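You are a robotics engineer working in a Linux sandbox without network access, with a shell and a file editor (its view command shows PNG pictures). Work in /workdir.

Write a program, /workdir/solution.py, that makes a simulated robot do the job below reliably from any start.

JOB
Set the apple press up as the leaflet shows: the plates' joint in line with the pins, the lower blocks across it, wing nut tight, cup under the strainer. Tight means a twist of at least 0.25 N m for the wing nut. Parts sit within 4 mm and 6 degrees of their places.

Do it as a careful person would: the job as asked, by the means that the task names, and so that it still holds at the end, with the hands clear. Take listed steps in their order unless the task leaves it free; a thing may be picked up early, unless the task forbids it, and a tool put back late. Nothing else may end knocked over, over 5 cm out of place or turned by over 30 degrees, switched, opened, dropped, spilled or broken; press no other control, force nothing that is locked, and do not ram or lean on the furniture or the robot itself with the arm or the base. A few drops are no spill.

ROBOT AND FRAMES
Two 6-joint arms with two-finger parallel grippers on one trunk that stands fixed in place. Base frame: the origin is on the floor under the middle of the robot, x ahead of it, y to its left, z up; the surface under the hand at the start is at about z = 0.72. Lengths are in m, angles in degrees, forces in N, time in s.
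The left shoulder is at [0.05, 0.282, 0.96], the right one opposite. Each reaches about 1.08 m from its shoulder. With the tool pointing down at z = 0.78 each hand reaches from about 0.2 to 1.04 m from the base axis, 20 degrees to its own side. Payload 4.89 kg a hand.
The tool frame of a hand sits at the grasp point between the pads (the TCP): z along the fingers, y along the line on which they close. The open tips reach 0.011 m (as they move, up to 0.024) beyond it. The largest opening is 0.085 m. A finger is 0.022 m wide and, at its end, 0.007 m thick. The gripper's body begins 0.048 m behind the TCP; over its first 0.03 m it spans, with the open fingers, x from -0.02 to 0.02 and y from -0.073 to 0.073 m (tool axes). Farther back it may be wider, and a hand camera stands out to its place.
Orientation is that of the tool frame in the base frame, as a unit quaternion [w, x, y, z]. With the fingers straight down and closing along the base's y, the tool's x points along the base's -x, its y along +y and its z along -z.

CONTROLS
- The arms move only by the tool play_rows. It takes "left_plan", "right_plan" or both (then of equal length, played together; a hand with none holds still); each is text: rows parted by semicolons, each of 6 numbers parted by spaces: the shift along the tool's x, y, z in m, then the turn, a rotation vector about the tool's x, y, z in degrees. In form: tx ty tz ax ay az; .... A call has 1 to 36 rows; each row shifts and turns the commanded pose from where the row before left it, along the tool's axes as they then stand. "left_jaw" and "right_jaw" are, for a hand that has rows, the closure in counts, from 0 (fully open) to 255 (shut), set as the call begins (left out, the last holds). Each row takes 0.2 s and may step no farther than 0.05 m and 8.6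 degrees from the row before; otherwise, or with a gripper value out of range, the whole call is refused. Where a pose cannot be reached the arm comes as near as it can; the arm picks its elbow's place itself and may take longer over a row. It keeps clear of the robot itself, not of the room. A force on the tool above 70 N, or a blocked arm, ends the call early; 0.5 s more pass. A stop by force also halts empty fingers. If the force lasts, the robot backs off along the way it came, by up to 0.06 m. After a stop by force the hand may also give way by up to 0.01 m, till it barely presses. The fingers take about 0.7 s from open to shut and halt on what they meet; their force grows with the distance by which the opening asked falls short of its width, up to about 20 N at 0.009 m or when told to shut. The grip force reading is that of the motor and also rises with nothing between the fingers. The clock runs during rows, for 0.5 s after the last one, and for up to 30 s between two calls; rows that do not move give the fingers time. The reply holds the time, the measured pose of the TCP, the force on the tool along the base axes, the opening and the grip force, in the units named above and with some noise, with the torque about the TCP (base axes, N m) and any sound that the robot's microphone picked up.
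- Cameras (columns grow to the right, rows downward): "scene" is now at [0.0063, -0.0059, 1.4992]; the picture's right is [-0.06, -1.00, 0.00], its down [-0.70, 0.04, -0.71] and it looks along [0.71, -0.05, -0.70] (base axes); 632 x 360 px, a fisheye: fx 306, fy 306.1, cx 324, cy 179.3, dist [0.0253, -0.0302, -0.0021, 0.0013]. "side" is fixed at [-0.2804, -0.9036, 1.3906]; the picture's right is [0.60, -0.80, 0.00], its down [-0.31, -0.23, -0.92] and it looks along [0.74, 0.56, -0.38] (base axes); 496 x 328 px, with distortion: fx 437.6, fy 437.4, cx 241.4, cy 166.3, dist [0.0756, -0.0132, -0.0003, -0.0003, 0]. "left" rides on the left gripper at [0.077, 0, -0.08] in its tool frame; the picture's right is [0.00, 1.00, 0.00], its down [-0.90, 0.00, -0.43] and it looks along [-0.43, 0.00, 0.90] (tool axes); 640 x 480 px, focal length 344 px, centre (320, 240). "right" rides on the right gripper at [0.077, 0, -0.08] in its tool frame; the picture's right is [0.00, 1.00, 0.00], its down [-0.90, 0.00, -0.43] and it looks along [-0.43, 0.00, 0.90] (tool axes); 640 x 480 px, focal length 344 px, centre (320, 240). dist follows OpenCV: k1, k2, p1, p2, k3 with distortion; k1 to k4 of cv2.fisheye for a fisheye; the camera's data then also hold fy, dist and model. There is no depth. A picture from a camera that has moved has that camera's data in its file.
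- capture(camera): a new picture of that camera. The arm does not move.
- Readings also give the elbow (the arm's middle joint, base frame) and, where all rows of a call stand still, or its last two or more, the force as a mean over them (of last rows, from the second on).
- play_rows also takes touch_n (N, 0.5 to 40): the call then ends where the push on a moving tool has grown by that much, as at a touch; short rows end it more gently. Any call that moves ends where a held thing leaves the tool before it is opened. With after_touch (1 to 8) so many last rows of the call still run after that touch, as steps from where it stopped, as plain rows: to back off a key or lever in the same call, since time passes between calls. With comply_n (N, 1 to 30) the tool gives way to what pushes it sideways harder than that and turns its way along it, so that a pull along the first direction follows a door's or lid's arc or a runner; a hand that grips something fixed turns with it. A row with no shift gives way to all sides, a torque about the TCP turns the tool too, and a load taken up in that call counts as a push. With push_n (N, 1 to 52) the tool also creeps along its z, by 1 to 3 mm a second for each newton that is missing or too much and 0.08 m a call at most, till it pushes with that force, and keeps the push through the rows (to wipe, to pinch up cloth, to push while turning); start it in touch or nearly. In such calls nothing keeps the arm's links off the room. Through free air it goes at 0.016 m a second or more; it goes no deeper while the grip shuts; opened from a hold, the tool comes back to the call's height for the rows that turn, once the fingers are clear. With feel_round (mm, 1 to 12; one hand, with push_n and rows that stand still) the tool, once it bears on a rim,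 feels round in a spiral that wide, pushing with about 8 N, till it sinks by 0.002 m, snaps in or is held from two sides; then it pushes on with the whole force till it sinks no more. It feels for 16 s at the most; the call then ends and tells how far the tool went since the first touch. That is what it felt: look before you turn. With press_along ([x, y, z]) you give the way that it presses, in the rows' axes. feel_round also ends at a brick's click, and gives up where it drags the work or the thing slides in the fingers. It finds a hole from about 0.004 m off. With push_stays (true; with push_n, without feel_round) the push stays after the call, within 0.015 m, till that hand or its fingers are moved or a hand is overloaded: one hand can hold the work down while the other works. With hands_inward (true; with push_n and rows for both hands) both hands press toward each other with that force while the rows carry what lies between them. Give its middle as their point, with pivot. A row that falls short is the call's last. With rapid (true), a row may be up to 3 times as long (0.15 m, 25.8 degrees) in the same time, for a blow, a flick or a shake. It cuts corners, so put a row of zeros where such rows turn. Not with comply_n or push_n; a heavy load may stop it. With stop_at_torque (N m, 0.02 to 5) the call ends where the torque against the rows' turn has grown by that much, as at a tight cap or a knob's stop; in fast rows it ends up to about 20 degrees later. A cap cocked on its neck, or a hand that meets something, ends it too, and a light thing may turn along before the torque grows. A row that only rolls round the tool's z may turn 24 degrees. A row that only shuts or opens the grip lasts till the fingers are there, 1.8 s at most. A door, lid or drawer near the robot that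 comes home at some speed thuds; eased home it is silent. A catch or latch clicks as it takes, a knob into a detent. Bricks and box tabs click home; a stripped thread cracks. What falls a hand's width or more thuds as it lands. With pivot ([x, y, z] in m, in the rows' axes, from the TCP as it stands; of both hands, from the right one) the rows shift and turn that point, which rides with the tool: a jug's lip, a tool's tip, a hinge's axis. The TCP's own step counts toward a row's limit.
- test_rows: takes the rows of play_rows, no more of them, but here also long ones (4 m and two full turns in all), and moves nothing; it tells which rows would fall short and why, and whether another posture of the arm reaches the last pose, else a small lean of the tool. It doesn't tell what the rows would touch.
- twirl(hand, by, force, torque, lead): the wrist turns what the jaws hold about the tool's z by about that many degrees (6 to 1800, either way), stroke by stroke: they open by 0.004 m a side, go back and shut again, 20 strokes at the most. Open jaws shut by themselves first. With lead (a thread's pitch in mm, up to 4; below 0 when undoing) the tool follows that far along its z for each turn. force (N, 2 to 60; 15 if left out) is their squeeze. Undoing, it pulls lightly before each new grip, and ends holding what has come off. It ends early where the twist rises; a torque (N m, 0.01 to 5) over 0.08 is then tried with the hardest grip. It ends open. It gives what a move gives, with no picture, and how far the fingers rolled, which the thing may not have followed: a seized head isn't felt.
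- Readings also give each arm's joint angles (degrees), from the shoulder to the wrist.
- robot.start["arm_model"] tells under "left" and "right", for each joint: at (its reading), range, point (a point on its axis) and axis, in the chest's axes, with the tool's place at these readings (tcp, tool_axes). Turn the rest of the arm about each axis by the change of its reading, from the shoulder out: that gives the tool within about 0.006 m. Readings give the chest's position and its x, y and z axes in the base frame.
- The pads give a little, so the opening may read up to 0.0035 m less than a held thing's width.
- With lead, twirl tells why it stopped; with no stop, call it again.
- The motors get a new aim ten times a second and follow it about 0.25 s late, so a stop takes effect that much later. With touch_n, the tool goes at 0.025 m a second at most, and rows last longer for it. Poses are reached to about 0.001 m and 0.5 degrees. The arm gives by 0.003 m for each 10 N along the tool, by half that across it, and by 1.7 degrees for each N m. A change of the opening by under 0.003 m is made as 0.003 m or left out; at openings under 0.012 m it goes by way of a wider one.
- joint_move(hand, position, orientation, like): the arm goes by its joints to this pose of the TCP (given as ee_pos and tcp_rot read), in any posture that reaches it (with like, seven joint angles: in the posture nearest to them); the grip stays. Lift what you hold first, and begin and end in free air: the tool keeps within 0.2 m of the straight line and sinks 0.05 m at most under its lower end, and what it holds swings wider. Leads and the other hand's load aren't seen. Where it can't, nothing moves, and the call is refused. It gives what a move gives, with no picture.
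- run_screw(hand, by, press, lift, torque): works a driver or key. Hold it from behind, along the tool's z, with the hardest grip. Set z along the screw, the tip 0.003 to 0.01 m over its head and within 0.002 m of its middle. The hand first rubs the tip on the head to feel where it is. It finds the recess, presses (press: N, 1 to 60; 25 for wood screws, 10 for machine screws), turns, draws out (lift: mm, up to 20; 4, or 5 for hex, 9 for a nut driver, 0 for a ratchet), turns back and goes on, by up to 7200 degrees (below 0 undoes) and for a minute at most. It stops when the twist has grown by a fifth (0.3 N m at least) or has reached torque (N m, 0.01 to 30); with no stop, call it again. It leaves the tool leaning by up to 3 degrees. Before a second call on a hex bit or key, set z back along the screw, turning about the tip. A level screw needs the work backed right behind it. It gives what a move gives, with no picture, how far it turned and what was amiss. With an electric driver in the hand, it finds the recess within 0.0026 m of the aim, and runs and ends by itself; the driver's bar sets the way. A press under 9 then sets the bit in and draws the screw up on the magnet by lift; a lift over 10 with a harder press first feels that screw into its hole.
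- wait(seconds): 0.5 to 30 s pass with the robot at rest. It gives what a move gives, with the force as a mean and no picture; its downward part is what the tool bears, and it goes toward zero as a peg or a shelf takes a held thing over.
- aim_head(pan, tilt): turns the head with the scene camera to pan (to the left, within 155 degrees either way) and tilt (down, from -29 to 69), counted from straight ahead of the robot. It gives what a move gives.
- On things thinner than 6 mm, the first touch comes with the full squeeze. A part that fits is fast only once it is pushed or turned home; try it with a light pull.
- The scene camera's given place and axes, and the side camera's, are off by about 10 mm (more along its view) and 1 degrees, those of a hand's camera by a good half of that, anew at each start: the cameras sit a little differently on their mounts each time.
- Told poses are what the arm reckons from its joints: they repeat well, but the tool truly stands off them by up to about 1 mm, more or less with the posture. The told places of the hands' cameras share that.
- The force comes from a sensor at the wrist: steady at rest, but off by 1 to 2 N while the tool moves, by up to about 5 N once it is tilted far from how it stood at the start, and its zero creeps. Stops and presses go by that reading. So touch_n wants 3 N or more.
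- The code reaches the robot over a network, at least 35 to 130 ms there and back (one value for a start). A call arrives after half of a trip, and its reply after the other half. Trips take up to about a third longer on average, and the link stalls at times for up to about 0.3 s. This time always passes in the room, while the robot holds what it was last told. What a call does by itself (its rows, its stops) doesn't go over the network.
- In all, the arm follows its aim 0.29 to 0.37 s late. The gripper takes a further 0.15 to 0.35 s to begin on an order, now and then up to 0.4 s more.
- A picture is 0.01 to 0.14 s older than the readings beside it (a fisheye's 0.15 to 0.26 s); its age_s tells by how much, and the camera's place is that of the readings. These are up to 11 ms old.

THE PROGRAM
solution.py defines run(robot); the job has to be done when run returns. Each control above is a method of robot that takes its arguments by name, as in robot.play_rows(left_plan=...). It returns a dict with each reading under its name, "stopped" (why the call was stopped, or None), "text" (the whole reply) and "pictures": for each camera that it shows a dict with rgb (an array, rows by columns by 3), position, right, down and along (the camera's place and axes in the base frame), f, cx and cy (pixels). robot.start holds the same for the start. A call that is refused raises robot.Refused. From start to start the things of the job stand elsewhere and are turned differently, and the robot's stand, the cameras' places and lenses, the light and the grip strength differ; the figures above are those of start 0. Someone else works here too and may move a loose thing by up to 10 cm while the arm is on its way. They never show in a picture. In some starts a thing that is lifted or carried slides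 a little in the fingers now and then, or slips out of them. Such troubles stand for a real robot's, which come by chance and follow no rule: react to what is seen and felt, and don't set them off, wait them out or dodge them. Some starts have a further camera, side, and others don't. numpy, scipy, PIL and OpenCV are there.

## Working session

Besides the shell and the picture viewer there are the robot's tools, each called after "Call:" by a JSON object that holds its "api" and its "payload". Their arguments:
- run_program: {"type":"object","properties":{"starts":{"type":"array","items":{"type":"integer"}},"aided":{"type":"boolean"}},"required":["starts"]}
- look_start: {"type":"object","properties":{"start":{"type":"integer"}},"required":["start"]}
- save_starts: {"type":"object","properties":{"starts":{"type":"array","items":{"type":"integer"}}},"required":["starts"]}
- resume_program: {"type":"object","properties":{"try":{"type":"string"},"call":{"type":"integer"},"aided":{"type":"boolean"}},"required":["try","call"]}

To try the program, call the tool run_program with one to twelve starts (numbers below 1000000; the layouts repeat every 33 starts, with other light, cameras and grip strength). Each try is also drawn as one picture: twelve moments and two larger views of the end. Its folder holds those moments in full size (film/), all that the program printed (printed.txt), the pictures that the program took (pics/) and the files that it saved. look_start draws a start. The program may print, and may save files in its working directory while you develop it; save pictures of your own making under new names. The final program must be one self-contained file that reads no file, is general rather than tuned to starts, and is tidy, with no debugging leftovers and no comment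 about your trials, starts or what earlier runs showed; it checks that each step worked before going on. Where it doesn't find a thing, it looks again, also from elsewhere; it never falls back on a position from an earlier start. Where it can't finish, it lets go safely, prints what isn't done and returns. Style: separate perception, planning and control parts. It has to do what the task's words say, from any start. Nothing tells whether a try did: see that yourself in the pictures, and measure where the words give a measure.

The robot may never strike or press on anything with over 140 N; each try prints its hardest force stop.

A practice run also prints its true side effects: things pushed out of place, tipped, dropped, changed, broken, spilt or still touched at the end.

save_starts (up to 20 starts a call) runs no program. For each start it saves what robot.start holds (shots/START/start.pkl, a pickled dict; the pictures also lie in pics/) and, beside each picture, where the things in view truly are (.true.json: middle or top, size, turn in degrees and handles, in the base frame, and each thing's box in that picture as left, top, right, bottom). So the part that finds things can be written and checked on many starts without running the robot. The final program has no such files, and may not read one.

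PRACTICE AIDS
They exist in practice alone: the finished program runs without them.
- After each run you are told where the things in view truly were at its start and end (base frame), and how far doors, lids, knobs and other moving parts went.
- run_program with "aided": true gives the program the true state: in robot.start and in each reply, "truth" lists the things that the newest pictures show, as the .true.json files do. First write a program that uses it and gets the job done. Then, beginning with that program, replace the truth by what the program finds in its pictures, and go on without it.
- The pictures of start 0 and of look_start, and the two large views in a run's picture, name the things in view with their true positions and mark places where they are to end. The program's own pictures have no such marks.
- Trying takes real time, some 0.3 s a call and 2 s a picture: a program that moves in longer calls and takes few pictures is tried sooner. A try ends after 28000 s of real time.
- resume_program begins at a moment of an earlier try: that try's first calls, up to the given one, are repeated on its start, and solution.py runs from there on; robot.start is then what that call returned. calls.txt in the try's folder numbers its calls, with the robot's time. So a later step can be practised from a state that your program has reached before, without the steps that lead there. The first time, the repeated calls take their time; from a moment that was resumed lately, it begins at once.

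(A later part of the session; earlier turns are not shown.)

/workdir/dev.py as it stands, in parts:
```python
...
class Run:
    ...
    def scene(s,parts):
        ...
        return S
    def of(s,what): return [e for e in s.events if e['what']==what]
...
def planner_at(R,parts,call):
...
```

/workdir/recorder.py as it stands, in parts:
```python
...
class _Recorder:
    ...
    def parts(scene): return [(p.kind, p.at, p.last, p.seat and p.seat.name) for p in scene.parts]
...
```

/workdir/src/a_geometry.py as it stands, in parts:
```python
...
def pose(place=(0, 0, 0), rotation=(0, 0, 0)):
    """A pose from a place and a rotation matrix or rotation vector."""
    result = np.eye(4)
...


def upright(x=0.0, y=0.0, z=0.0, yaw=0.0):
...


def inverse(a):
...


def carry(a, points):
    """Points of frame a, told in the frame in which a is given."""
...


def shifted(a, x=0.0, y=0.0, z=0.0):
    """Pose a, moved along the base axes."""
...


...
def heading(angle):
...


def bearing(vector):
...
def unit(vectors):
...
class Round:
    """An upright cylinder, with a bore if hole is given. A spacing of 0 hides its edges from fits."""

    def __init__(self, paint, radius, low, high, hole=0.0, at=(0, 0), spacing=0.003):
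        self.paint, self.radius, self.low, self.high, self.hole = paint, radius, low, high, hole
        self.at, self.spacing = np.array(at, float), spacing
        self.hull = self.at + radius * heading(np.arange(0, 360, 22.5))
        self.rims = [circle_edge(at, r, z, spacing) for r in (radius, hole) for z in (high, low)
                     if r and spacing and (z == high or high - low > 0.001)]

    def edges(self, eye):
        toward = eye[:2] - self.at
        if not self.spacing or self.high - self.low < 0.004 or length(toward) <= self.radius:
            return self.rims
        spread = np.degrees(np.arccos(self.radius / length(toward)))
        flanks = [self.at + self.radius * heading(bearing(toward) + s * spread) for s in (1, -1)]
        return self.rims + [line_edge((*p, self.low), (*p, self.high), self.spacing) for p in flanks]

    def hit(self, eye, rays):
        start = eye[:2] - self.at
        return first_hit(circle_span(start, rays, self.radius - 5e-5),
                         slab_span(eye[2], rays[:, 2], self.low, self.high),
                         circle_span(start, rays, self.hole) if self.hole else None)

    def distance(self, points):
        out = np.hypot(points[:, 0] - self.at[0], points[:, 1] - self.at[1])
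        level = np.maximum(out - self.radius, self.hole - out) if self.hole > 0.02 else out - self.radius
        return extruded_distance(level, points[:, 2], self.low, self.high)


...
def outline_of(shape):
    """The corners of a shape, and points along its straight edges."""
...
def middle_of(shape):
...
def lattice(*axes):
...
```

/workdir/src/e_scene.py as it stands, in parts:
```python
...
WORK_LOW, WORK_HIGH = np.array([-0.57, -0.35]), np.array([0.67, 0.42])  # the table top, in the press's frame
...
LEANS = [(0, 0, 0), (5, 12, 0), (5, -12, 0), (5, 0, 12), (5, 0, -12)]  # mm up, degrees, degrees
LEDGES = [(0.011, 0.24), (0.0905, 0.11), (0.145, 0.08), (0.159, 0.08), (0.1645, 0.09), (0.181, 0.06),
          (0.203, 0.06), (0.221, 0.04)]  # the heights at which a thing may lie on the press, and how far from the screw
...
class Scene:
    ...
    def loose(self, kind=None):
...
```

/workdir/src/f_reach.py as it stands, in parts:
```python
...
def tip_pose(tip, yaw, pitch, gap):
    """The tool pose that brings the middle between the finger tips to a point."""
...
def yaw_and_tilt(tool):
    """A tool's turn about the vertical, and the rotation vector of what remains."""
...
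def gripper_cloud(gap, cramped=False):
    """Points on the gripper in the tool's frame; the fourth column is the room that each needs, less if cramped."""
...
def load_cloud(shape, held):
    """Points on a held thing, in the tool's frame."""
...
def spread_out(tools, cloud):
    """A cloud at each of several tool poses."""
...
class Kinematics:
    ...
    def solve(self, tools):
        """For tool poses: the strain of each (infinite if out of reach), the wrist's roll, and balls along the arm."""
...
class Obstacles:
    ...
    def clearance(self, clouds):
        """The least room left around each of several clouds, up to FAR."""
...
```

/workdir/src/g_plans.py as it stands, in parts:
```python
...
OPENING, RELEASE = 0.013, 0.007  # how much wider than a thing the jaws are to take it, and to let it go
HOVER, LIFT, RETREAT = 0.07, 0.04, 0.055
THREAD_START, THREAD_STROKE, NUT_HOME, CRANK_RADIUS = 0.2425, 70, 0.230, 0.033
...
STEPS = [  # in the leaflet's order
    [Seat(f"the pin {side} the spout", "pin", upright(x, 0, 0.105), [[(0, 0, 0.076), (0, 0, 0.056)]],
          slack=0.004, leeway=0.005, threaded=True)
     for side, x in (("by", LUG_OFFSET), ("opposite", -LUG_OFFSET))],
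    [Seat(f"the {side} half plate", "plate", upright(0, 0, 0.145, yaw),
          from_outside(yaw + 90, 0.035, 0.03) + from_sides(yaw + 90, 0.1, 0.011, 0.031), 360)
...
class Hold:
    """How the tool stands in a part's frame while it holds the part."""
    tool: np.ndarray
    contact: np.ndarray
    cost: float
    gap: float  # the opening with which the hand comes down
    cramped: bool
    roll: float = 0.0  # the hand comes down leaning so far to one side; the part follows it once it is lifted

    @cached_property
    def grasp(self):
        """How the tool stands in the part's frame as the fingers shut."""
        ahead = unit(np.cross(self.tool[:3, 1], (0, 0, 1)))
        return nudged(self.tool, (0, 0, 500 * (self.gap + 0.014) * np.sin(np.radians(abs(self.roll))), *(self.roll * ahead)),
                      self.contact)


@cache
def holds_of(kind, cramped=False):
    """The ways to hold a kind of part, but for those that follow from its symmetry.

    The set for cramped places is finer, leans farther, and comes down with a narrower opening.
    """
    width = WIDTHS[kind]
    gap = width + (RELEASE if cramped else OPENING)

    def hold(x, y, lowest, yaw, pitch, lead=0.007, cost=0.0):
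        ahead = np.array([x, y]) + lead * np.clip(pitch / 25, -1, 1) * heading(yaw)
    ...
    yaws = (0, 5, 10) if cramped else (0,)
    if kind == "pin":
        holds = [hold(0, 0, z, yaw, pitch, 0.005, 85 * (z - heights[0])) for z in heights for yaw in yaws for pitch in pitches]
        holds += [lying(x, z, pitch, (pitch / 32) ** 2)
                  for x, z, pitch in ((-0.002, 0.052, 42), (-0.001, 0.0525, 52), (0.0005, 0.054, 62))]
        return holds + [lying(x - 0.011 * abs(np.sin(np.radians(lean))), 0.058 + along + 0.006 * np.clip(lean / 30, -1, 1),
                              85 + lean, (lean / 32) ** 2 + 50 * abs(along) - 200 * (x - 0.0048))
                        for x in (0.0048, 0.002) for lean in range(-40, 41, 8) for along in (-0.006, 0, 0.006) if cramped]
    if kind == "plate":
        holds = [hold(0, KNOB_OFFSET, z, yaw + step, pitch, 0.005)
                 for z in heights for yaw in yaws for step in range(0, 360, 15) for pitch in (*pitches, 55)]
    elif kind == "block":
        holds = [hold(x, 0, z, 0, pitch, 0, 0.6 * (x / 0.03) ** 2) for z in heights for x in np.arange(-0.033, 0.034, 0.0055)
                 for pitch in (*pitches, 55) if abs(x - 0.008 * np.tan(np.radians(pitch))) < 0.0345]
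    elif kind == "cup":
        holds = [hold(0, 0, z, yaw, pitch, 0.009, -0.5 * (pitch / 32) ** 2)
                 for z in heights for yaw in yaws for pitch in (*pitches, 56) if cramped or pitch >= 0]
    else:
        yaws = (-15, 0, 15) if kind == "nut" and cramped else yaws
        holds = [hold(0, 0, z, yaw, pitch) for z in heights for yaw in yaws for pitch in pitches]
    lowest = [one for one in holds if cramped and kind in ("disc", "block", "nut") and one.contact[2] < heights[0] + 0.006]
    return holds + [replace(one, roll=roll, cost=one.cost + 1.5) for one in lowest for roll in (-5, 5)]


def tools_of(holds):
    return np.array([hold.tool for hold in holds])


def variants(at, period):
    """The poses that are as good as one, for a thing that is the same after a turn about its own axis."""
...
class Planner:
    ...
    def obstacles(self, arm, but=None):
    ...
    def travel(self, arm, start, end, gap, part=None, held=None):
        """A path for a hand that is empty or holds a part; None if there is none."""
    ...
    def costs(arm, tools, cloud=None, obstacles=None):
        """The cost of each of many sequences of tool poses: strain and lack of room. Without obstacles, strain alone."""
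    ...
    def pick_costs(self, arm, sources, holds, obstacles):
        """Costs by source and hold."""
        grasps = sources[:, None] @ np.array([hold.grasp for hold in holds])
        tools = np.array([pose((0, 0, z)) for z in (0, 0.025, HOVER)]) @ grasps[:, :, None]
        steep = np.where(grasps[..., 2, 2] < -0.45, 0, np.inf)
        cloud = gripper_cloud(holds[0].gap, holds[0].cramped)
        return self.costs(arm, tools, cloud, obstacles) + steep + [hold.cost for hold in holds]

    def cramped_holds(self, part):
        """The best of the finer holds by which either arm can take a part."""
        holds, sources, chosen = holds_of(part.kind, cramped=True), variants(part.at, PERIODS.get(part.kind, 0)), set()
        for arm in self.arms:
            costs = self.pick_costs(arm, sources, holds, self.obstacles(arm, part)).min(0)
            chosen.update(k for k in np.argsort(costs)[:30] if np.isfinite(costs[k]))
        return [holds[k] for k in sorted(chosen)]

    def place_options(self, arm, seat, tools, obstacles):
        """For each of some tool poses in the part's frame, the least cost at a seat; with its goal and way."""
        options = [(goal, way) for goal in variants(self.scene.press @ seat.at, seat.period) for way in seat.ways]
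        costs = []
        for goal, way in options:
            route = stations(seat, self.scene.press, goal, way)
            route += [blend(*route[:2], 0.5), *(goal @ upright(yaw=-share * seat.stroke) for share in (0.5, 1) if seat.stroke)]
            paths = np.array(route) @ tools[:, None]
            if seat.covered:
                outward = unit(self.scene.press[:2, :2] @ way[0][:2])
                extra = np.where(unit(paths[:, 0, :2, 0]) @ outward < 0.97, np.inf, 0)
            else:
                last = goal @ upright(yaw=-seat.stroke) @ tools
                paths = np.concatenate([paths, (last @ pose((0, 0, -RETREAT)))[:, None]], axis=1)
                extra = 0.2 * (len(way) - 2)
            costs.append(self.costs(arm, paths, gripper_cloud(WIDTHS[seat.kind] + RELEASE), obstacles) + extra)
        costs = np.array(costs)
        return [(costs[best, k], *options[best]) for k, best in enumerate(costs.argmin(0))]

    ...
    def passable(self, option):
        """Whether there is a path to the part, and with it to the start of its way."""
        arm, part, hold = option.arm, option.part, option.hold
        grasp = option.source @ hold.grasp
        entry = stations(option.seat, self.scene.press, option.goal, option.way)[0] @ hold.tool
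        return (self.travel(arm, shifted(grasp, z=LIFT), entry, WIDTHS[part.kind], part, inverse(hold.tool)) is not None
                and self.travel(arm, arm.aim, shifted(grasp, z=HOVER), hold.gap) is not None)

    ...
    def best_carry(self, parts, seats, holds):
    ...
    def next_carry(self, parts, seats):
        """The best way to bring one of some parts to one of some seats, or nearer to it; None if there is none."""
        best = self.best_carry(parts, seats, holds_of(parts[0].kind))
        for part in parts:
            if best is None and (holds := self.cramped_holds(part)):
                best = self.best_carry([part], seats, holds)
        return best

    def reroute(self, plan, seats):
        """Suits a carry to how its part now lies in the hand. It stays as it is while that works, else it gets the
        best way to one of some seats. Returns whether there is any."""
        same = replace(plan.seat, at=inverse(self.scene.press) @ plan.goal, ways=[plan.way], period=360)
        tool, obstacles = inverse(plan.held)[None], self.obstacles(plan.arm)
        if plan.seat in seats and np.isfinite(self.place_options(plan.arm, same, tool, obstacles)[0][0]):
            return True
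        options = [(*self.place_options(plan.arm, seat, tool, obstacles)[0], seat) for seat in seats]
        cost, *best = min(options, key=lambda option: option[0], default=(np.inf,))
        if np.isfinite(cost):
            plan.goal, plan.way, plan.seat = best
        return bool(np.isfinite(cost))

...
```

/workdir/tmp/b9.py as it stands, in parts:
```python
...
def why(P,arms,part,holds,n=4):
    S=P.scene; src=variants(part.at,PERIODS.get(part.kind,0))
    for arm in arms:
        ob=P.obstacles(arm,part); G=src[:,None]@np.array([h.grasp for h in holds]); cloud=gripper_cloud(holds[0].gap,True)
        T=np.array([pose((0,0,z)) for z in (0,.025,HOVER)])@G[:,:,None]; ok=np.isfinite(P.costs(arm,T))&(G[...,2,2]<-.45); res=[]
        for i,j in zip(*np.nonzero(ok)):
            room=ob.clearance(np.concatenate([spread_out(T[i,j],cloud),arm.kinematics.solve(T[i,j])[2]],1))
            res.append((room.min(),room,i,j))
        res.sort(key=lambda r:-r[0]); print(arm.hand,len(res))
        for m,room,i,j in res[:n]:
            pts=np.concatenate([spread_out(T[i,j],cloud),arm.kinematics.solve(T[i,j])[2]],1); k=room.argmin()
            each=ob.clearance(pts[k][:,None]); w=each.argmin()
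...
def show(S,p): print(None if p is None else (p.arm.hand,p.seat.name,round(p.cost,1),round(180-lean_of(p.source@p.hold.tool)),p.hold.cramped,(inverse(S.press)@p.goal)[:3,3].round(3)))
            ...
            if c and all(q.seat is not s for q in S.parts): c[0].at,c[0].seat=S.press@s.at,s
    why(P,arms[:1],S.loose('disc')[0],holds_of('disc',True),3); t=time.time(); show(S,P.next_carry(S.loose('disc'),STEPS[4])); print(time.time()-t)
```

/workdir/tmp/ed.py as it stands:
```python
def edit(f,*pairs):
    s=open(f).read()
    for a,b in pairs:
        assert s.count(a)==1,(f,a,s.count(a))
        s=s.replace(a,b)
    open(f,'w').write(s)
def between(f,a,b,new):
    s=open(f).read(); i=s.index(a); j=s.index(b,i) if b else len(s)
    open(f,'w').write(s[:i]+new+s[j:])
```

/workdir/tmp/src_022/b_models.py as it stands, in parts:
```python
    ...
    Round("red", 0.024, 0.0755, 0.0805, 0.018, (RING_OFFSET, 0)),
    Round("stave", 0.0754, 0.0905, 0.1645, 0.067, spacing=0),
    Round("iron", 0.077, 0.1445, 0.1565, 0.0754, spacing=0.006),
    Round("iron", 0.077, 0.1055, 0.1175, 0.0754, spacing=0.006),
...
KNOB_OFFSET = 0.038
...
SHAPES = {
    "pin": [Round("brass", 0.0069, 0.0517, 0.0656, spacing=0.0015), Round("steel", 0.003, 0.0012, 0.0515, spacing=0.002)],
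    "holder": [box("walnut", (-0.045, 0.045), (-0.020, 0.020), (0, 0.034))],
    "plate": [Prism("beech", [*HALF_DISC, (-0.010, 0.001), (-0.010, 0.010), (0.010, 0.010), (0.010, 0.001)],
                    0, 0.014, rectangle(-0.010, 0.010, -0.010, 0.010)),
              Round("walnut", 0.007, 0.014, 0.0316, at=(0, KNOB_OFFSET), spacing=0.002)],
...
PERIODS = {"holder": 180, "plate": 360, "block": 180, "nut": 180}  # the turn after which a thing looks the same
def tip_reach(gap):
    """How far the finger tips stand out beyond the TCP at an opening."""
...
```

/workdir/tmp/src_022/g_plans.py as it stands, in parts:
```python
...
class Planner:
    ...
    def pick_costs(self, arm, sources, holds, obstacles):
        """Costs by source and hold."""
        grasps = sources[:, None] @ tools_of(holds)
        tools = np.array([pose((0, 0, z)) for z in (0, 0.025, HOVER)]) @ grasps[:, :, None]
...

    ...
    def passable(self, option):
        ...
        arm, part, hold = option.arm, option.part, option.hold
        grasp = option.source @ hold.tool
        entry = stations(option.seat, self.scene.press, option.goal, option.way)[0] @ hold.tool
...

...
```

```bash
cd /workdir; cat > tmp/b10.py <<'E'
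import sys; sys.path.insert(0,'/workdir')
from dev import *
R=Run('022_start27'); e=R.of('take')[-1]
S,P,arms=planner_at(R,R.of('detect')[-1]['after'],e['call'])
for seats in STEPS[:4]:
    for s in seats:
        c=S.loose(s.kind)
        if c and all(q.seat is not s for q in S.parts): c[0].at,c[0].seat=S.press@s.at,s
part=S.loose('disc')[0]; arm=arms[0]; ob=P.obstacles(arm,part); rng=np.random.default_rng(0); cloud=gripper_cloud(.045,True)
def ev(X):
    G=[]
    for yaw,pitch,roll,lead,low in X:
        tip=(*(lead*heading(0)),low+.011*abs(np.sin(np.radians(pitch))))
        G.append(part.at@upright(yaw=yaw)@Hold(tip_pose(tip,0,pitch,.038),np.array([0,0,low+.005]),0,.045,True,roll).grasp)
    T=np.array([pose((0,0,z)) for z in (0,.025,.05)])@np.array(G)[:,None]; ok=np.isfinite(P.costs(arm,T)); out=np.full(len(X),-1.)
    f=T[ok].reshape(-1,4,4); out[ok]=ob.clearance(np.concatenate([spread_out(f,cloud),arm.kinematics.solve(f)[2]],1)).reshape(-1,3).min(1)
    return out
for name,lo,hi in (('pos',(-180,30,-5,.007,.0078),(180,62,5,.007,.0078)),('lead',(-180,30,0,0,.0078),(180,62,0,.014,.0105)),('both',(-180,30,-5,0,.0078),(180,62,5,.014,.009)),('roll10',(-180,30,-10,.007,.0078),(180,62,10,.007,.0078))):
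    X=rng.uniform(lo,hi,(12000,5)); v=ev(X); k=np.argsort(-v)[:3]; print(name); print(np.c_[X[k]*(1,1,1,1e3,1e3),v[k]*1e3].round(1))
E
python tmp/b10.py
```

```text
pos
[[45.5 51.2 -4.5  7.   7.8 -1.6]
 [43.3 48.7 -2.5  7.   7.8 -1.6]
 [42.6 49.1 -2.2  7.   7.8 -1.7]]
lead
[[50.3 41.3  0.   1.2 10.1 -1.6]
 [35.9 53.5  0.   2.4  9.6 -2.1]
 [50.5 48.7  0.   1.6  9.5 -2.2]]
both
[[49.7 42.4 -2.5  0.7  8.3 -1.3]
 [32.1 52.7  3.5  1.1  7.9 -1.4]
 [45.1 48.2 -0.2 10.7  7.8 -1.6]]
roll10
[[43.4 47.  -0.8  7.   7.8 -1.6]
 [32.4 51.2  7.6  7.   7.8 -1.7]
 [49.5 48.5 -8.9  7.   7.8 -1.9]]
```

```bash
cd /workdir; python - <<'E'
import sys; sys.path.insert(0,'tmp')
from ed import *
f='src/g_plans.py'
between(f,'    roll: float = 0.0','@cache\ndef holds_of','''    aside: float = 0.0  # the hand comes down so far off the middle, and the shutting fingers slide the part over

    @property
    def grasp(self):
        """How the tool stands in the part's frame as the fingers shut."""
        return self.tool @ pose((0, self.aside, 0))


''')
between(f,'    if kind == "plate":\n        holds = [','def tools_of','''    if kind == "plate":
        return [hold(0, KNOB_OFFSET, z, yaw + step, pitch, 0.005)
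                for z in heights for yaw in yaws for step in range(0, 360, 15) for pitch in (*pitches, 55)]
    if kind == "block":
        return [hold(x, 0, z, 0, pitch, 0, 0.6 * (x / 0.03) ** 2) for z in heights for x in np.arange(-0.033, 0.034, 0.0055)
                for pitch in (*pitches, 55) if abs(x - 0.008 * np.tan(np.radians(pitch))) < 0.0345]
    if kind == "cup":
        return [hold(0, 0, z, yaw, pitch, 0.009, -0.5 * (pitch / 32) ** 2)
                for z in heights for yaw in yaws for pitch in (*pitches, 56) if cramped or pitch >= 0]
    if kind == "nut" and cramped:
        yaws = (-15, 0, 15)
    return [hold(0, 0, z, yaw, pitch) for z in heights for yaw in yaws for pitch in pitches]


def off_centre(holds):
    return [replace(hold, aside=aside, gap=hold.gap + 2 * ASIDE) for hold in holds for aside in (ASIDE, -ASIDE)]


''')
edit(f,('HOVER, LIFT, RETREAT = 0.07, 0.04, 0.055','HOVER, LIFT, RETREAT, ASIDE = 0.07, 0.04, 0.055, 0.009'))
between(f,'    def cramped_holds','    def place_options','''    def best_holds(self, part, holds):
        """The best few of many holds by which either arm can take a part."""
        sources, chosen = variants(part.at, PERIODS.get(part.kind, 0)), set()
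        for arm in self.arms:
            costs = self.pick_costs(arm, sources, holds, self.obstacles(arm, part)).min(0)
            chosen.update(k for k in np.argsort(costs)[:30] if np.isfinite(costs[k]))
        return [holds[k] for k in sorted(chosen)]

''')
between(f,'        best = self.best_carry(parts, seats, holds_of(parts[0].kind))','    def reroute','''        kind = parts[0].kind
        best, cramped = self.best_carry(parts, seats, holds_of(kind)), holds_of(kind, cramped=True)
        for holds, part in itertools.product([cramped, off_centre(cramped)][:1 + (kind != "pin")], parts):
            if best is None and (some := self.best_holds(part, holds)):
                best = self.best_carry([part], seats, some)
        return best

''')
edit('tmp/b9.py',("holds_of('disc',True),3)","off_centre(holds_of('disc',True)),3)"))
E
python tmp/b9.py
```

```text
('left', 'the pin on a free spot', np.float64(4.3), 17, True, array([ 0.022, -0.27 ,  0.003]))
4.179086923599243
('right', 'the pin by the spout', np.float64(3.0), 43, False, array([0.086, 0.   , 0.105]))
1.334928274154663
left 171
[-1.1 -0.9 12. ] yaw -40 [ -0. -48.  -0.] worst [ 0.    -0.069 -0.09   0.002] [-0.04   0.088  0.091]
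[-1.1 -0.9 12. ] yaw 140 [ 0. 48. -0.] worst [ 0.     0.069 -0.09   0.002] [-0.04   0.088  0.091]
[ 0.4 -2.4 12. ] yaw -40 [ -0. -48.  -0.] worst [ 0.017 -0.07  -0.063  0.002] [-0.034  0.095  0.088]
None
1.6990840435028076
```

```bash
cd /workdir; python - <<'E'
import sys; sys.path.insert(0,'tmp')
from ed import *
edit('src/a_geometry.py',('''    """An upright cylinder, with a bore if hole is given. A spacing of 0 hides its edges from fits."""

    def __init__(self, paint, radius, low, high, hole=0.0, at=(0, 0), spacing=0.003):
        self.paint, self.radius, self.low, self.high, self.hole = paint, radius, low, high, hole
        self.at, self.spacing = np.array(at, float), spacing''','''    """An upright cylinder, with a bore if hole is given. A spacing of 0 hides its edges from fits.

    Only a roomy bore counts as free space.
    """

    def __init__(self, paint, radius, low, high, hole=0.0, at=(0, 0), spacing=0.003, roomy=False):
        self.paint, self.radius, self.low, self.high, self.hole = paint, radius, low, high, hole
        self.at, self.spacing, self.roomy = np.array(at, float), spacing, roomy'''),
('if self.hole > 0.02 else','if self.roomy else'))
edit('src/b_models.py',('0.1645, 0.067, spacing=0)','0.1645, 0.067, spacing=0, roomy=True)'),('0.1565, 0.0754, spacing=0.006)','0.1565, 0.0754, spacing=0.006, roomy=True)'))
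edit('src/e_scene.py',(' (0.0905, 0.11),',''))
edit('tmp/b10.py',('cloud=gripper_cloud(.045,True)','AS=float(sys.argv[1]); cloud=gripper_cloud(.045+2*abs(AS),True)'),('0,.045,True,roll).grasp','0,.045,True,AS*np.sign(roll)).grasp'),
("(('pos',(-180,30,-5,.007,.0078),(180,62,5,.007,.0078)),('lead',(-180,30,0,0,.0078),(180,62,0,.014,.0105)),('both',(-180,30,-5,0,.0078),(180,62,5,.014,.009)),('roll10',(-180,30,-10,.007,.0078),(180,62,10,.007,.0078)))","(('pos',(-180,30,-5,.007,.0078),(180,62,5,.007,.0078)),('neg',(-180,-62,-5,-.007,.0078),(180,-30,5,-.007,.0078)))"))
E
for a in 0 0.009 0.014 0.019; do echo aside $a; python tmp/b10.py $a; done
```

```text
aside 0
pos
[[41.8 50.7  4.7  7.   7.8 -4.2]
 [42.5 50.  -1.5  7.   7.8 -4.5]
 [40.5 51.1  3.5  7.   7.8 -4.6]]
neg
[[-139.3  -50.5   -3.    -7.     7.8   -3.8]
 [-137.8  -50.6   -1.3   -7.     7.8   -4.3]
 [-138.2  -51.    -0.1   -7.     7.8   -4.3]]
aside 0.009
pos
[[45.5 50.5  3.7  7.   7.8 -3.8]
 [43.3 50.3  0.4  7.   7.8 -4.1]
 [49.2 50.2  2.4  7.   7.8 -4.3]]
neg
[[-137.9  -53.2   -4.9   -7.     7.8   -3.7]
 [-127.   -50.6   -0.2   -7.     7.8   -3.8]
 [-137.9  -54.7   -1.1   -7.     7.8   -3.9]]
aside 0.014
pos
[[45.5 50.5  3.7  7.   7.8 -3.8]
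 [53.9 50.7  1.3  7.   7.8 -4. ]
 [49.2 50.2  2.4  7.   7.8 -4.3]]
neg
[[-136.3  -58.2   -1.6   -7.     7.8   -2. ]
 [-136.6  -56.8   -2.4   -7.     7.8   -2.3]
 [-136.3  -54.    -3.9   -7.     7.8   -2.6]]
aside 0.019
pos
[[45.6 52.4  2.   7.   7.8 -1.6]
 [46.  51.7  1.4  7.   7.8 -2.1]
 [46.4 51.   0.2  7.   7.8 -2.5]]
neg
[[-135.   -55.3   -3.6   -7.     7.8   -1. ]
 [-134.8  -53.6   -4.5   -7.     7.8   -1.2]
 [-133.8  -58.9   -0.7   -7.     7.8   -2. ]]
```

```bash
cd /workdir; python - <<'E'
import sys; sys.path.insert(0,'tmp')
from ed import *
f='src/g_plans.py'
between(f,'    aside: float = 0.0','@cache\ndef holds_of','\n\n')
between(f,'def off_centre','def tools_of','')
edit(f,('HOVER, LIFT, RETREAT, ASIDE = 0.07, 0.04, 0.055, 0.009','HOVER, LIFT, RETREAT = 0.07, 0.04, 0.055'),
('grasps = sources[:, None] @ np.array([hold.grasp for hold in holds])','grasps = sources[:, None] @ tools_of(holds)'),
('grasp = option.source @ hold.grasp','grasp = option.source @ hold.tool'))
between(f,'    def best_holds','    def place_options','''    def cramped_holds(self, part):
        """The best of the finer holds by which either arm can take a part."""
        holds, sources, chosen = holds_of(part.kind, cramped=True), variants(part.at, PERIODS.get(part.kind, 0)), set()
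        for arm in self.arms:
            costs = self.pick_costs(arm, sources, holds, self.obstacles(arm, part)).min(0)
            chosen.update(k for k in np.argsort(costs)[:30] if np.isfinite(costs[k]))
        return [holds[k] for k in sorted(chosen)]

''')
between(f,'        kind = parts[0].kind\n        best, cramped','    def reroute','''        best = self.best_carry(parts, seats, holds_of(parts[0].kind))
        for part in parts:
            if best is None and (holds := self.cramped_holds(part)):
                best = self.best_carry([part], seats, holds)
        return best

    def strokes(self, arm, part, way):
        """The ways in which shut fingers can push a part by a level vector: their costs, and the poses of the tool
        above, beside, after the push and above again."""
        points, along = carry(part.at, outline_of(SHAPES[part.kind])), unit(way)
        centre, foot = carry(part.at, middle_of(SHAPES[part.kind])), max(points[:, 2].min(), self.scene.floor)
        out, paths = bearing(centre - arm.kinematics.base), []
        for height, room, yaw, pitch, spin in lattice((0.002, 0.008), (0.016, 0.026), range(-60, 61, 20), (0, 20, 35, 50), (0, 90, 180, 270)):
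            reach = ((centre - points) @ along)[points[:, 2] > foot + height + 0.002].max(initial=0)
            tip = (*(centre - (reach + room) * along)[:2], foot + height + 0.013 * np.sin(np.radians(pitch)))
            start = tip_pose(tip, out + yaw, pitch, 0) @ upright(yaw=spin)
            end = shifted(start, *(way + (room - 0.01) * along))
            paths.append([shifted(start, z=HOVER), shifted(start, z=0.03), start, end, shifted(end, z=0.03), shifted(end, z=HOVER)])
        paths, cloud = np.array(paths), gripper_cloud(0)
        costs = self.costs(arm, paths[:, 2:], cloud, self.obstacles(arm, part)) + (1 + paths[:, 0, 2, 2])
        free = np.isfinite(costs)
        if free.any():
            costs[free] += self.costs(arm, paths[free, :3], cloud, self.obstacles(arm))
        return [(cost, path[[0, 2, 3, 5]]) for cost, path in zip(costs, paths) if np.isfinite(cost)]

    def shove(self, part):
        """An arm and its poses for pushing a part to where a hand can take it, and the part's pose then; or None."""
        holds, cloud, found = holds_of(part.kind, cramped=part.kind == "pin"), load_cloud(SHAPES[part.kind], np.eye(4)), []
        obstacles = {arm: self.obstacles(arm, part) for arm in self.arms}
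        for distance, angle in lattice((0.035, 0.06), range(0, 360, 20)):
            way = np.array([*(distance * heading(angle)), 0])
            places = np.array([shifted(part.at, *(share * way + (0, 0, 0.003))) for share in np.linspace(0.2, 1.2, 6)])
            level = carry(inverse(self.scene.press), places[-1, :3, 3])[:2]
            if obstacles[self.arms[0]].clearance(spread_out(places, cloud)).min() < 0 or np.minimum(level - WORK_LOW, WORK_HIGH - level).min() < 0.1:
                continue
            moved = shifted(part.at, *way)
            sources = variants(moved, PERIODS.get(part.kind, 0))
            pick = min(self.pick_costs(arm, sources, holds, obstacles[arm]).min() for arm in self.arms)
            found += [(cost + pick, arm, path, moved) for arm in self.arms if np.isfinite(pick) for cost, path in self.strokes(arm, part, way)]
        found.sort(key=lambda option: option[0])
        return next((option[1:] for option in found[:30] if self.travel(option[1], option[1].aim, option[2][0], 0) is not None), None)

''')
edit('tmp/b9.py',('np.array([h.grasp for h in holds])','tools_of(holds)'),
("    why(P,arms[:1],S.loose('disc')[0],off_centre(holds_of('disc',True)),3); t=time.time(); show(S,P.next_carry(S.loose('disc'),STEPS[4])); print(time.time()-t)",
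"""    d=S.loose('disc')[0]; t=time.time(); r=P.shove(d); print(time.time()-t)
    if r:
        print(r[0].hand,[(inverse(S.press)@x@pose((0,0,tip_reach(0))))[:3,3].round(3) for x in r[1]],yaw_and_tilt(r[1][1]),(inverse(S.press)@r[2])[:3,3]); d.at=r[2]; show(S,P.next_carry([d],STEPS[4]))"""))
E
python tmp/b9.py
```

```text
('left', 'the pin on a free spot', np.float64(4.3), 17, True, array([ 0.022, -0.27 ,  0.003]))
4.20174765586853
('right', 'the pin by the spout', np.float64(3.0), 43, False, array([0.086, 0.   , 0.105]))
1.3684337139129639
1.4314279556274414
```

```bash
cd /workdir && ls && wc -l src/*.py && cat build.py && cat src/a_geometry.py
```

```text
__pycache__
ba.py
build.py
dev.py
lib0.py
lib1.py
mv.py
pics
recorder.py
runs
shots
solution.py
src
start0
tmp
   249 src/a_geometry.py
    91 src/b_models.py
   208 src/c_edges.py
   147 src/d_search.py
   291 src/e_scene.py
   209 src/f_reach.py
   441 src/g_plans.py
   136 src/h_control.py
   131 src/i_scout.py
   191 src/j_job.py
  2094 total
"""python build.py [final] : concatenates src into solution.py, with the recorder unless final"""
import glob,sys
src='\n\n'.join(open(f).read().rstrip('\n')+'\n' for f in sorted(glob.glob('/workdir/src/*.py')))
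if 'final' not in sys.argv: src+='\n\n'+open('/workdir/recorder.py').read()
open('/workdir/solution.py','w').write(src)
compile(src,'solution.py','exec'); print(len(src.splitlines()),'lines')
"""Sets up the apple press with two arms.

Sections: geometry, models of the things, perception, planning, control, the job.
Lengths are in metres, angles in degrees, poses are 4x4 matrices in the base frame.
"""
import itertools
from dataclasses import dataclass, field, replace
from functools import cache, cached_property

import cv2
import numpy as np
from scipy.ndimage import distance_transform_edt
from scipy.spatial.transform import Rotation

# =============================================================================
# Geometry
# =============================================================================


def turn(vector):
    """The rotation matrix of a rotation vector in degrees."""
    return cv2.Rodrigues(np.radians(np.asarray(vector, float)))[0]


def turn_of(matrix):
    """The rotation vector, in degrees, of a rotation matrix or a pose."""
    return Rotation.from_matrix(matrix[:3, :3]).as_rotvec(degrees=True)


def pose(place=(0, 0, 0), rotation=(0, 0, 0)):
    """A pose from a place and a rotation matrix or rotation vector."""
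    result = np.eye(4)
    result[:3, :3] = rotation if np.ndim(rotation) == 2 else turn(rotation)
    result[:3, 3] = place
    return result


def upright(x=0.0, y=0.0, z=0.0, yaw=0.0):
    return pose((x, y, z), (0, 0, yaw))


def inverse(a):
    return pose(-a[:3, :3].T @ a[:3, 3], a[:3, :3].T)


def carry(a, points):
    """Points of frame a, told in the frame in which a is given."""
    return np.asarray(points, float) @ a[:3, :3].T + a[:3, 3]


def shifted(a, x=0.0, y=0.0, z=0.0):
    """Pose a, moved along the base axes."""
    return pose(a[:3, 3] + (x, y, z), a[:3, :3])


def at_height(a, z):
    return shifted(a, z=z - a[2, 3])


def yaw_of(a):
    return float(np.degrees(np.arctan2(a[1, 0], a[0, 0])))


def lean_of(a):
    """The angle between the z axis of a pose and the vertical."""
    return float(np.degrees(np.arccos(np.clip(a[2, 2], -1, 1))))


def wrapped(angle, period=360.0):
    return (angle + period / 2) % period - period / 2


def heading(angle):
    return np.stack([np.cos(np.radians(angle)), np.sin(np.radians(angle))], -1)


def bearing(vector):
    return np.degrees(np.arctan2(vector[..., 1], vector[..., 0]))


def length(vector):
    return float(np.linalg.norm(vector))


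def unit(vectors):
    return vectors / np.maximum(np.linalg.norm(vectors, axis=-1, keepdims=True), 1e-12)


def apart(a, b):
    """The level distance between two poses."""
    return length(a[:2, 3] - b[:2, 3])


def blend(a, b, share):
    return pose(a[:3, 3] + share * (b[:3, 3] - a[:3, 3]),
                a[:3, :3] @ turn(share * turn_of(inverse(a) @ b)))


def line_edge(a, b, spacing):
    """Sample points and tangents of a straight edge."""
    a, b = np.asarray(a, float), np.asarray(b, float)
    count = max(1, round(length(b - a) / spacing))
    shares = (np.arange(count)[:, None] + 0.5) / count
    return a + shares * (b - a), np.tile(unit(b - a), (count, 1))


def circle_edge(at, radius, z, spacing):
    count = max(16, round(2 * np.pi * radius / spacing))
    angle = np.arange(count) * 2 * np.pi / count
    cos, sin, zero = np.cos(angle), np.sin(angle), np.zeros(count)
    return np.c_[at[0] + radius * cos, at[1] + radius * sin, zero + z], np.c_[-sin, cos, zero]


def slab_span(start, step, low, high):
    """Where rays are between two values of one coordinate."""
    step = np.where(np.abs(step) < 1e-9, 1e-9, step)
    a, b = (low - start) / step, (high - start) / step
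    return np.minimum(a, b), np.maximum(a, b)


def circle_span(start, rays, radius):
    """Where rays are inside an endless upright cylinder."""
    a = np.maximum(rays[:, 0] ** 2 + rays[:, 1] ** 2, 1e-12)
    b = rays[:, :2] @ start
    square = b * b - a * (start @ start - radius ** 2)
    root = np.sqrt(np.maximum(square, 0))
    return np.where(square > 0, (-b - root) / a, np.inf), np.where(square > 0, (root - b) / a, -np.inf)


def polygon_span(start, rays, corners):
    """Where rays are inside an endless upright prism on a convex, anticlockwise polygon."""
    sides = np.roll(corners, -1, 0) - corners
    normals = np.c_[sides[:, 1], -sides[:, 0]]
    rate = rays[:, :2] @ normals.T
    rate = np.where(np.abs(rate) < 1e-14, 1e-14, rate)
    reach = ((corners - start) * normals).sum(1) / rate
    return np.where(rate < 0, reach, -np.inf).max(1), np.where(rate > 0, reach, np.inf).min(1)


def first_hit(outer, slab, hollow=None):
    enter, leave = np.maximum(outer[0], slab[0]), np.minimum(outer[1], slab[1])
    if hollow is not None:
        enter = np.where((enter >= hollow[0]) & (enter <= hollow[1]), hollow[1], enter)
    return np.where((enter < leave) & (enter > 0), enter, np.inf)


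def extruded_distance(level, z, low, high):
    rise = np.maximum(low - z, z - high)
    return np.hypot(np.maximum(level, 0), np.maximum(rise, 0)) + np.minimum(np.maximum(level, rise), 0)


class Round:
    """An upright cylinder, with a bore if hole is given. A spacing of 0 hides its edges from fits.

    Only a roomy bore counts as free space.
    """

    def __init__(self, paint, radius, low, high, hole=0.0, at=(0, 0), spacing=0.003, roomy=False):
        self.paint, self.radius, self.low, self.high, self.hole = paint, radius, low, high, hole
        self.at, self.spacing, self.roomy = np.array(at, float), spacing, roomy
        self.hull = self.at + radius * heading(np.arange(0, 360, 22.5))
        self.rims = [circle_edge(at, r, z, spacing) for r in (radius, hole) for z in (high, low)
                     if r and spacing and (z == high or high - low > 0.001)]

    def edges(self, eye):
        toward = eye[:2] - self.at
        if not self.spacing or self.high - self.low < 0.004 or length(toward) <= self.radius:
            return self.rims
        spread = np.degrees(np.arccos(self.radius / length(toward)))
        flanks = [self.at + self.radius * heading(bearing(toward) + s * spread) for s in (1, -1)]
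        return self.rims + [line_edge((*p, self.low), (*p, self.high), self.spacing) for p in flanks]

    def hit(self, eye, rays):
        start = eye[:2] - self.at
        return first_hit(circle_span(start, rays, self.radius - 5e-5),
                         slab_span(eye[2], rays[:, 2], self.low, self.high),
                         circle_span(start, rays, self.hole) if self.hole else None)

    def distance(self, points):
        out = np.hypot(points[:, 0] - self.at[0], points[:, 1] - self.at[1])
        level = np.maximum(out - self.radius, self.hole - out) if self.roomy else out - self.radius
        return extruded_distance(level, points[:, 2], self.low, self.high)


class Prism:
    """An upright prism on an anticlockwise polygon; notch is a convex cut out of its hull."""

    def __init__(self, paint, corners, low, high, notch=None, spacing=0.003):
        self.paint, self.low, self.high = paint, low, high
        self.corners = np.array(corners, float)
        self.hull = self.corners[cv2.convexHull(self.corners.astype(np.float32), returnPoints=False)[:, 0]]
        self.notch = None if notch is None else np.array(notch, float)
        self.rims = []
        if spacing:
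            before, after = np.roll(self.corners, 1, 0), np.roll(self.corners, -1, 0)
            for a, b, c in zip(before, self.corners, after):
                self.rims += [line_edge((*b, z), (*c, z), spacing) for z in (high, low)]
                if unit(b - a) @ unit(c - b) < 0.7:
                    self.rims.append(line_edge((*b, low), (*b, high), spacing))

    def edges(self, eye):
        return self.rims

    def hit(self, eye, rays):
        return first_hit(polygon_span(eye[:2], rays, self.hull),
                         slab_span(eye[2], rays[:, 2], self.low, self.high),
                         None if self.notch is None else polygon_span(eye[:2], rays, self.notch))

    def distance(self, points):
        sides = np.roll(self.hull, -1, 0) - self.hull
        normals = unit(np.c_[sides[:, 1], -sides[:, 0]])
        level = (points[:, :2] @ normals.T - (self.hull * normals).sum(1)).max(1)
        return extruded_distance(level, points[:, 2], self.low, self.high)


def rectangle(x0, x1, y0, y1):
    return [(x0, y0), (x1, y0), (x1, y1), (x0, y1)]


def box(paint, x, y, z, spacing=0.003):
    return Prism(paint, rectangle(*x, *y), *z, spacing=spacing)


def corners_of(shape):
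    """Points on the upper and lower rims of all solids of a shape."""
    return np.vstack([np.c_[solid.hull, np.full(len(solid.hull), z)] for solid in shape for z in (solid.low, solid.high)])


def outline_of(shape):
    """The corners of a shape, and points along its straight edges."""
    edges = [points[::3] for solid in shape if isinstance(solid, Prism) for points, _ in solid.rims]
    return np.vstack([corners_of(shape), *edges])


def middle_of(shape):
    corners = corners_of(shape)
    return (corners.min(0) + corners.max(0)) / 2


def distance_to(body, points):
    shape, at = body
    local = carry(inverse(at), points)
    return np.min([solid.distance(local) for solid in shape], axis=0)


def lattice(*axes):
    return np.array(list(itertools.product(*axes)), float)
```

```bash
cd /workdir && cat src/b_models.py
```

```text
# =============================================================================
# Models of the things, each in its own frame with z = 0 at its foot
# =============================================================================

PAINTS = {  # colours as shares of the table's; None where they cannot be foretold
    "table": (1.0, 1.0, 1.0), "red": (0.67, 0.22, 0.2), "iron": (0.17, 0.17, 0.18),
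    "oak": (0.67, 0.49, 0.33), "stave": (0.67, 0.49, 0.33), "beech": (0.78, 0.61, 0.39), "walnut": (0.42, 0.3, 0.22),
    "green": (0.42, 0.58, 0.46), "pulp": (0.72, 0.54, 0.26),
    "ink": (0.3, 0.22, 0.15), "pad": (0.55, 0.56, 0.62), "rubber": (0.2, 0.2, 0.2),
    "brass": None, "steel": None, "mesh": None, "enamel": None, "paper": None, "print": None, "unknown": None,
}

LUG_OFFSET, RING_OFFSET, SCREW_TOP, THREAD_PITCH = 0.086, 0.143, 0.2485, 0.002
BOARD = [box("stave", (-0.110, 0.200), (-0.105, 0.105), (0, 0.010), 0.006),
         Round("ink", 0.0328, 0.010, 0.0105, 0.0312, (RING_OFFSET, 0), 0.005)]
FRAME = [
    *[Round("red", 0.009, 0.010, 0.087, at=0.096 * heading(a), spacing=0) for a in (60, 180, 300)],
    Round("red", 0.104, 0.0885, 0.1015, 0.100, spacing=0.006),
    Round("red", 0.101, 0.0865, 0.0905, spacing=0),
    box("red", (0.100, 0.120), (-0.013, 0.013), (0.0765, 0.0985), 0),
    Round("red", 0.024, 0.0755, 0.0805, 0.018, (RING_OFFSET, 0)),
    Round("stave", 0.0754, 0.0905, 0.1645, 0.067, spacing=0, roomy=True),
    Round("iron", 0.077, 0.1445, 0.1565, 0.0754, spacing=0.006, roomy=True),
    Round("iron", 0.077, 0.1055, 0.1175, 0.0754, spacing=0.006),
    Round("pulp", 0.067, 0.0905, 0.145, spacing=0),
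    Round("steel", 0.0078, 0.145, 0.2435, spacing=0.004),
    Round("steel", 0.005, 0.2435, SCREW_TOP, spacing=0),
    *[Round("iron", 0.0073, z, z + 0.012, 0.004, (s * LUG_OFFSET, 0), 0.002) for s in (1, -1) for z in (0.1055, 0.1445)],
]
PRESS = BOARD + FRAME  # on the screw's axis, x toward the ring

STAND = [Prism("paper", [(-0.097, 0), (0.097, 0), (0.06, 0.268), (0.057, 0.268)], -0.216, 0.216, spacing=0)]
DRAWINGS = [box("print", (x0 / 1000, x1 / 1000), (y0 / 1000, y1 / 1000), (0, 0.002), 0) for x0, x1, y0, y1 in (
    (-195, -115, 200, 255), (-85, -20, 200, 240), (15, 80, 200, 245), (120, 190, 190, 240),
    (-185, -120, 100, 150), (-85, -20, 100, 145), (20, 85, 100, 130), (125, 185, 100, 145),
    (-203, -125, 10, 70), (-100, -35, 15, 65), (20, 85, 20, 75), (108, 200, 15, 77))]


def leaflet_bodies(at):
    """The leaflet on its stand: x along its lower edge, y away from the reader."""
    return [(STAND, at @ pose(rotation=np.array([[0, 0, 1.0], [1, 0, 0], [0, 1, 0]]))),
            (DRAWINGS, at @ pose((0, -0.097, 0), (60, 0, 0)))]


KNOB_OFFSET = 0.038
HALF_DISC = [0.064 * heading(a) for a in np.linspace(0.9, 179.1, 25)]
SHAPES = {
    "pin": [Round("brass", 0.0069, 0.0517, 0.0656, spacing=0.0015), Round("steel", 0.003, 0.0012, 0.0515, spacing=0.002)],
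    "holder": [box("walnut", (-0.045, 0.045), (-0.020, 0.020), (0, 0.034))],
    "plate": [Prism("beech", [*HALF_DISC, (-0.010, 0.001), (-0.010, 0.010), (0.010, 0.010), (0.010, 0.001)],
                    0, 0.014, rectangle(-0.010, 0.010, -0.010, 0.010)),
              Round("walnut", 0.007, 0.014, 0.0316, at=(0, KNOB_OFFSET), spacing=0.002)],
    "block": [box("oak", (-0.0447, 0.0447), (-0.0107, 0.0107), (0, 0.0217))],
    "disc": [Round("iron", 0.045, 0, 0.006, 0.009), Round("iron", 0.019, 0.006, 0.018, 0.009, spacing=0.002)],
    "washer": [Round("brass", 0.017, 0, 0.0089, 0.0088, spacing=0.0015)],
    "nut": [Round("red", 0.016, 0, 0.024, 0.0075, spacing=0.002),
            box("red", (0.015, 0.0395), (-0.004, 0.004), (0.0085, 0.029), 0.002),
            box("red", (-0.0395, -0.015), (-0.004, 0.004), (0.0085, 0.029), 0.002)],
    "strainer": [Round("mesh", 0.0165, 0.02, 0.0208, spacing=0.002), Round("steel", 0.0215, 0.0122, 0.021, 0.0165),
                 Round("steel", 0.0135, 0, 0.02, spacing=0.004)],
    "cup": [Round("green", 0.0273, 0.0474, 0.0483, 0.0256, spacing=0.002),
            Round("enamel", 0.0266, 0.02, 0.0474, 0.0256, spacing=0),
            Round("enamel", 0.0251, 0.0023, 0.02, 0.0245), Round("enamel", 0.0235, 0, 0.003, spacing=0)],
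}
COUNTS = {"holder": 1, "pin": 2, "plate": 2, "block": 4, "disc": 1, "washer": 1, "nut": 1, "strainer": 1, "cup": 1}
PERIODS = {"holder": 180, "plate": 360, "block": 180, "nut": 180}  # the turn after which a thing looks the same


def tip_reach(gap):
    """How far the finger tips stand out beyond the TCP at an opening."""
    return float(np.sqrt(0.05715 ** 2 - (gap / 2 - 0.0051) ** 2) - 0.0322)


PAD_FACE = [(-0.011, -0.0375), (0.011, -0.0375), (0.011, -0.003), (0.009, 0), (-0.009, 0), (-0.011, -0.003)]
PAD = [Prism("rubber", PAD_FACE, 0, 0.0015, spacing=0.002), Prism("pad", PAD_FACE, 0.0015, 0.007, spacing=0.002)]
FINGER_BACK = [box("unknown", (-0.008, 0.008), (-0.040, -0.004), (0.007, 0.017), 0),
               box("unknown", (-0.016, 0.016), (-0.070, -0.036), (0.003, 0.022), 0),
               box("unknown", (-0.022, 0.022), (-0.110, -0.046), (0.018, 0.060), 0),
               box("unknown", (-0.022, 0.022), (-0.110, -0.060), (-0.012, 0.018), 0)]


def finger_poses(tool, gap):
    """The frames of both fingers: at the tip, y along the finger, z outward from the pad's face."""
    return [tool @ pose((0, s * (gap / 2 + 0.0003), tip_reach(gap)), np.array([[-s, 0, 0], [0, 0, s], [0, 1, 0]], float))
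            for s in (1, -1)]


def finger_bodies(tool, gap):
    return [(shape, at) for at in finger_poses(tool, gap) for shape in (PAD, FINGER_BACK)]
```

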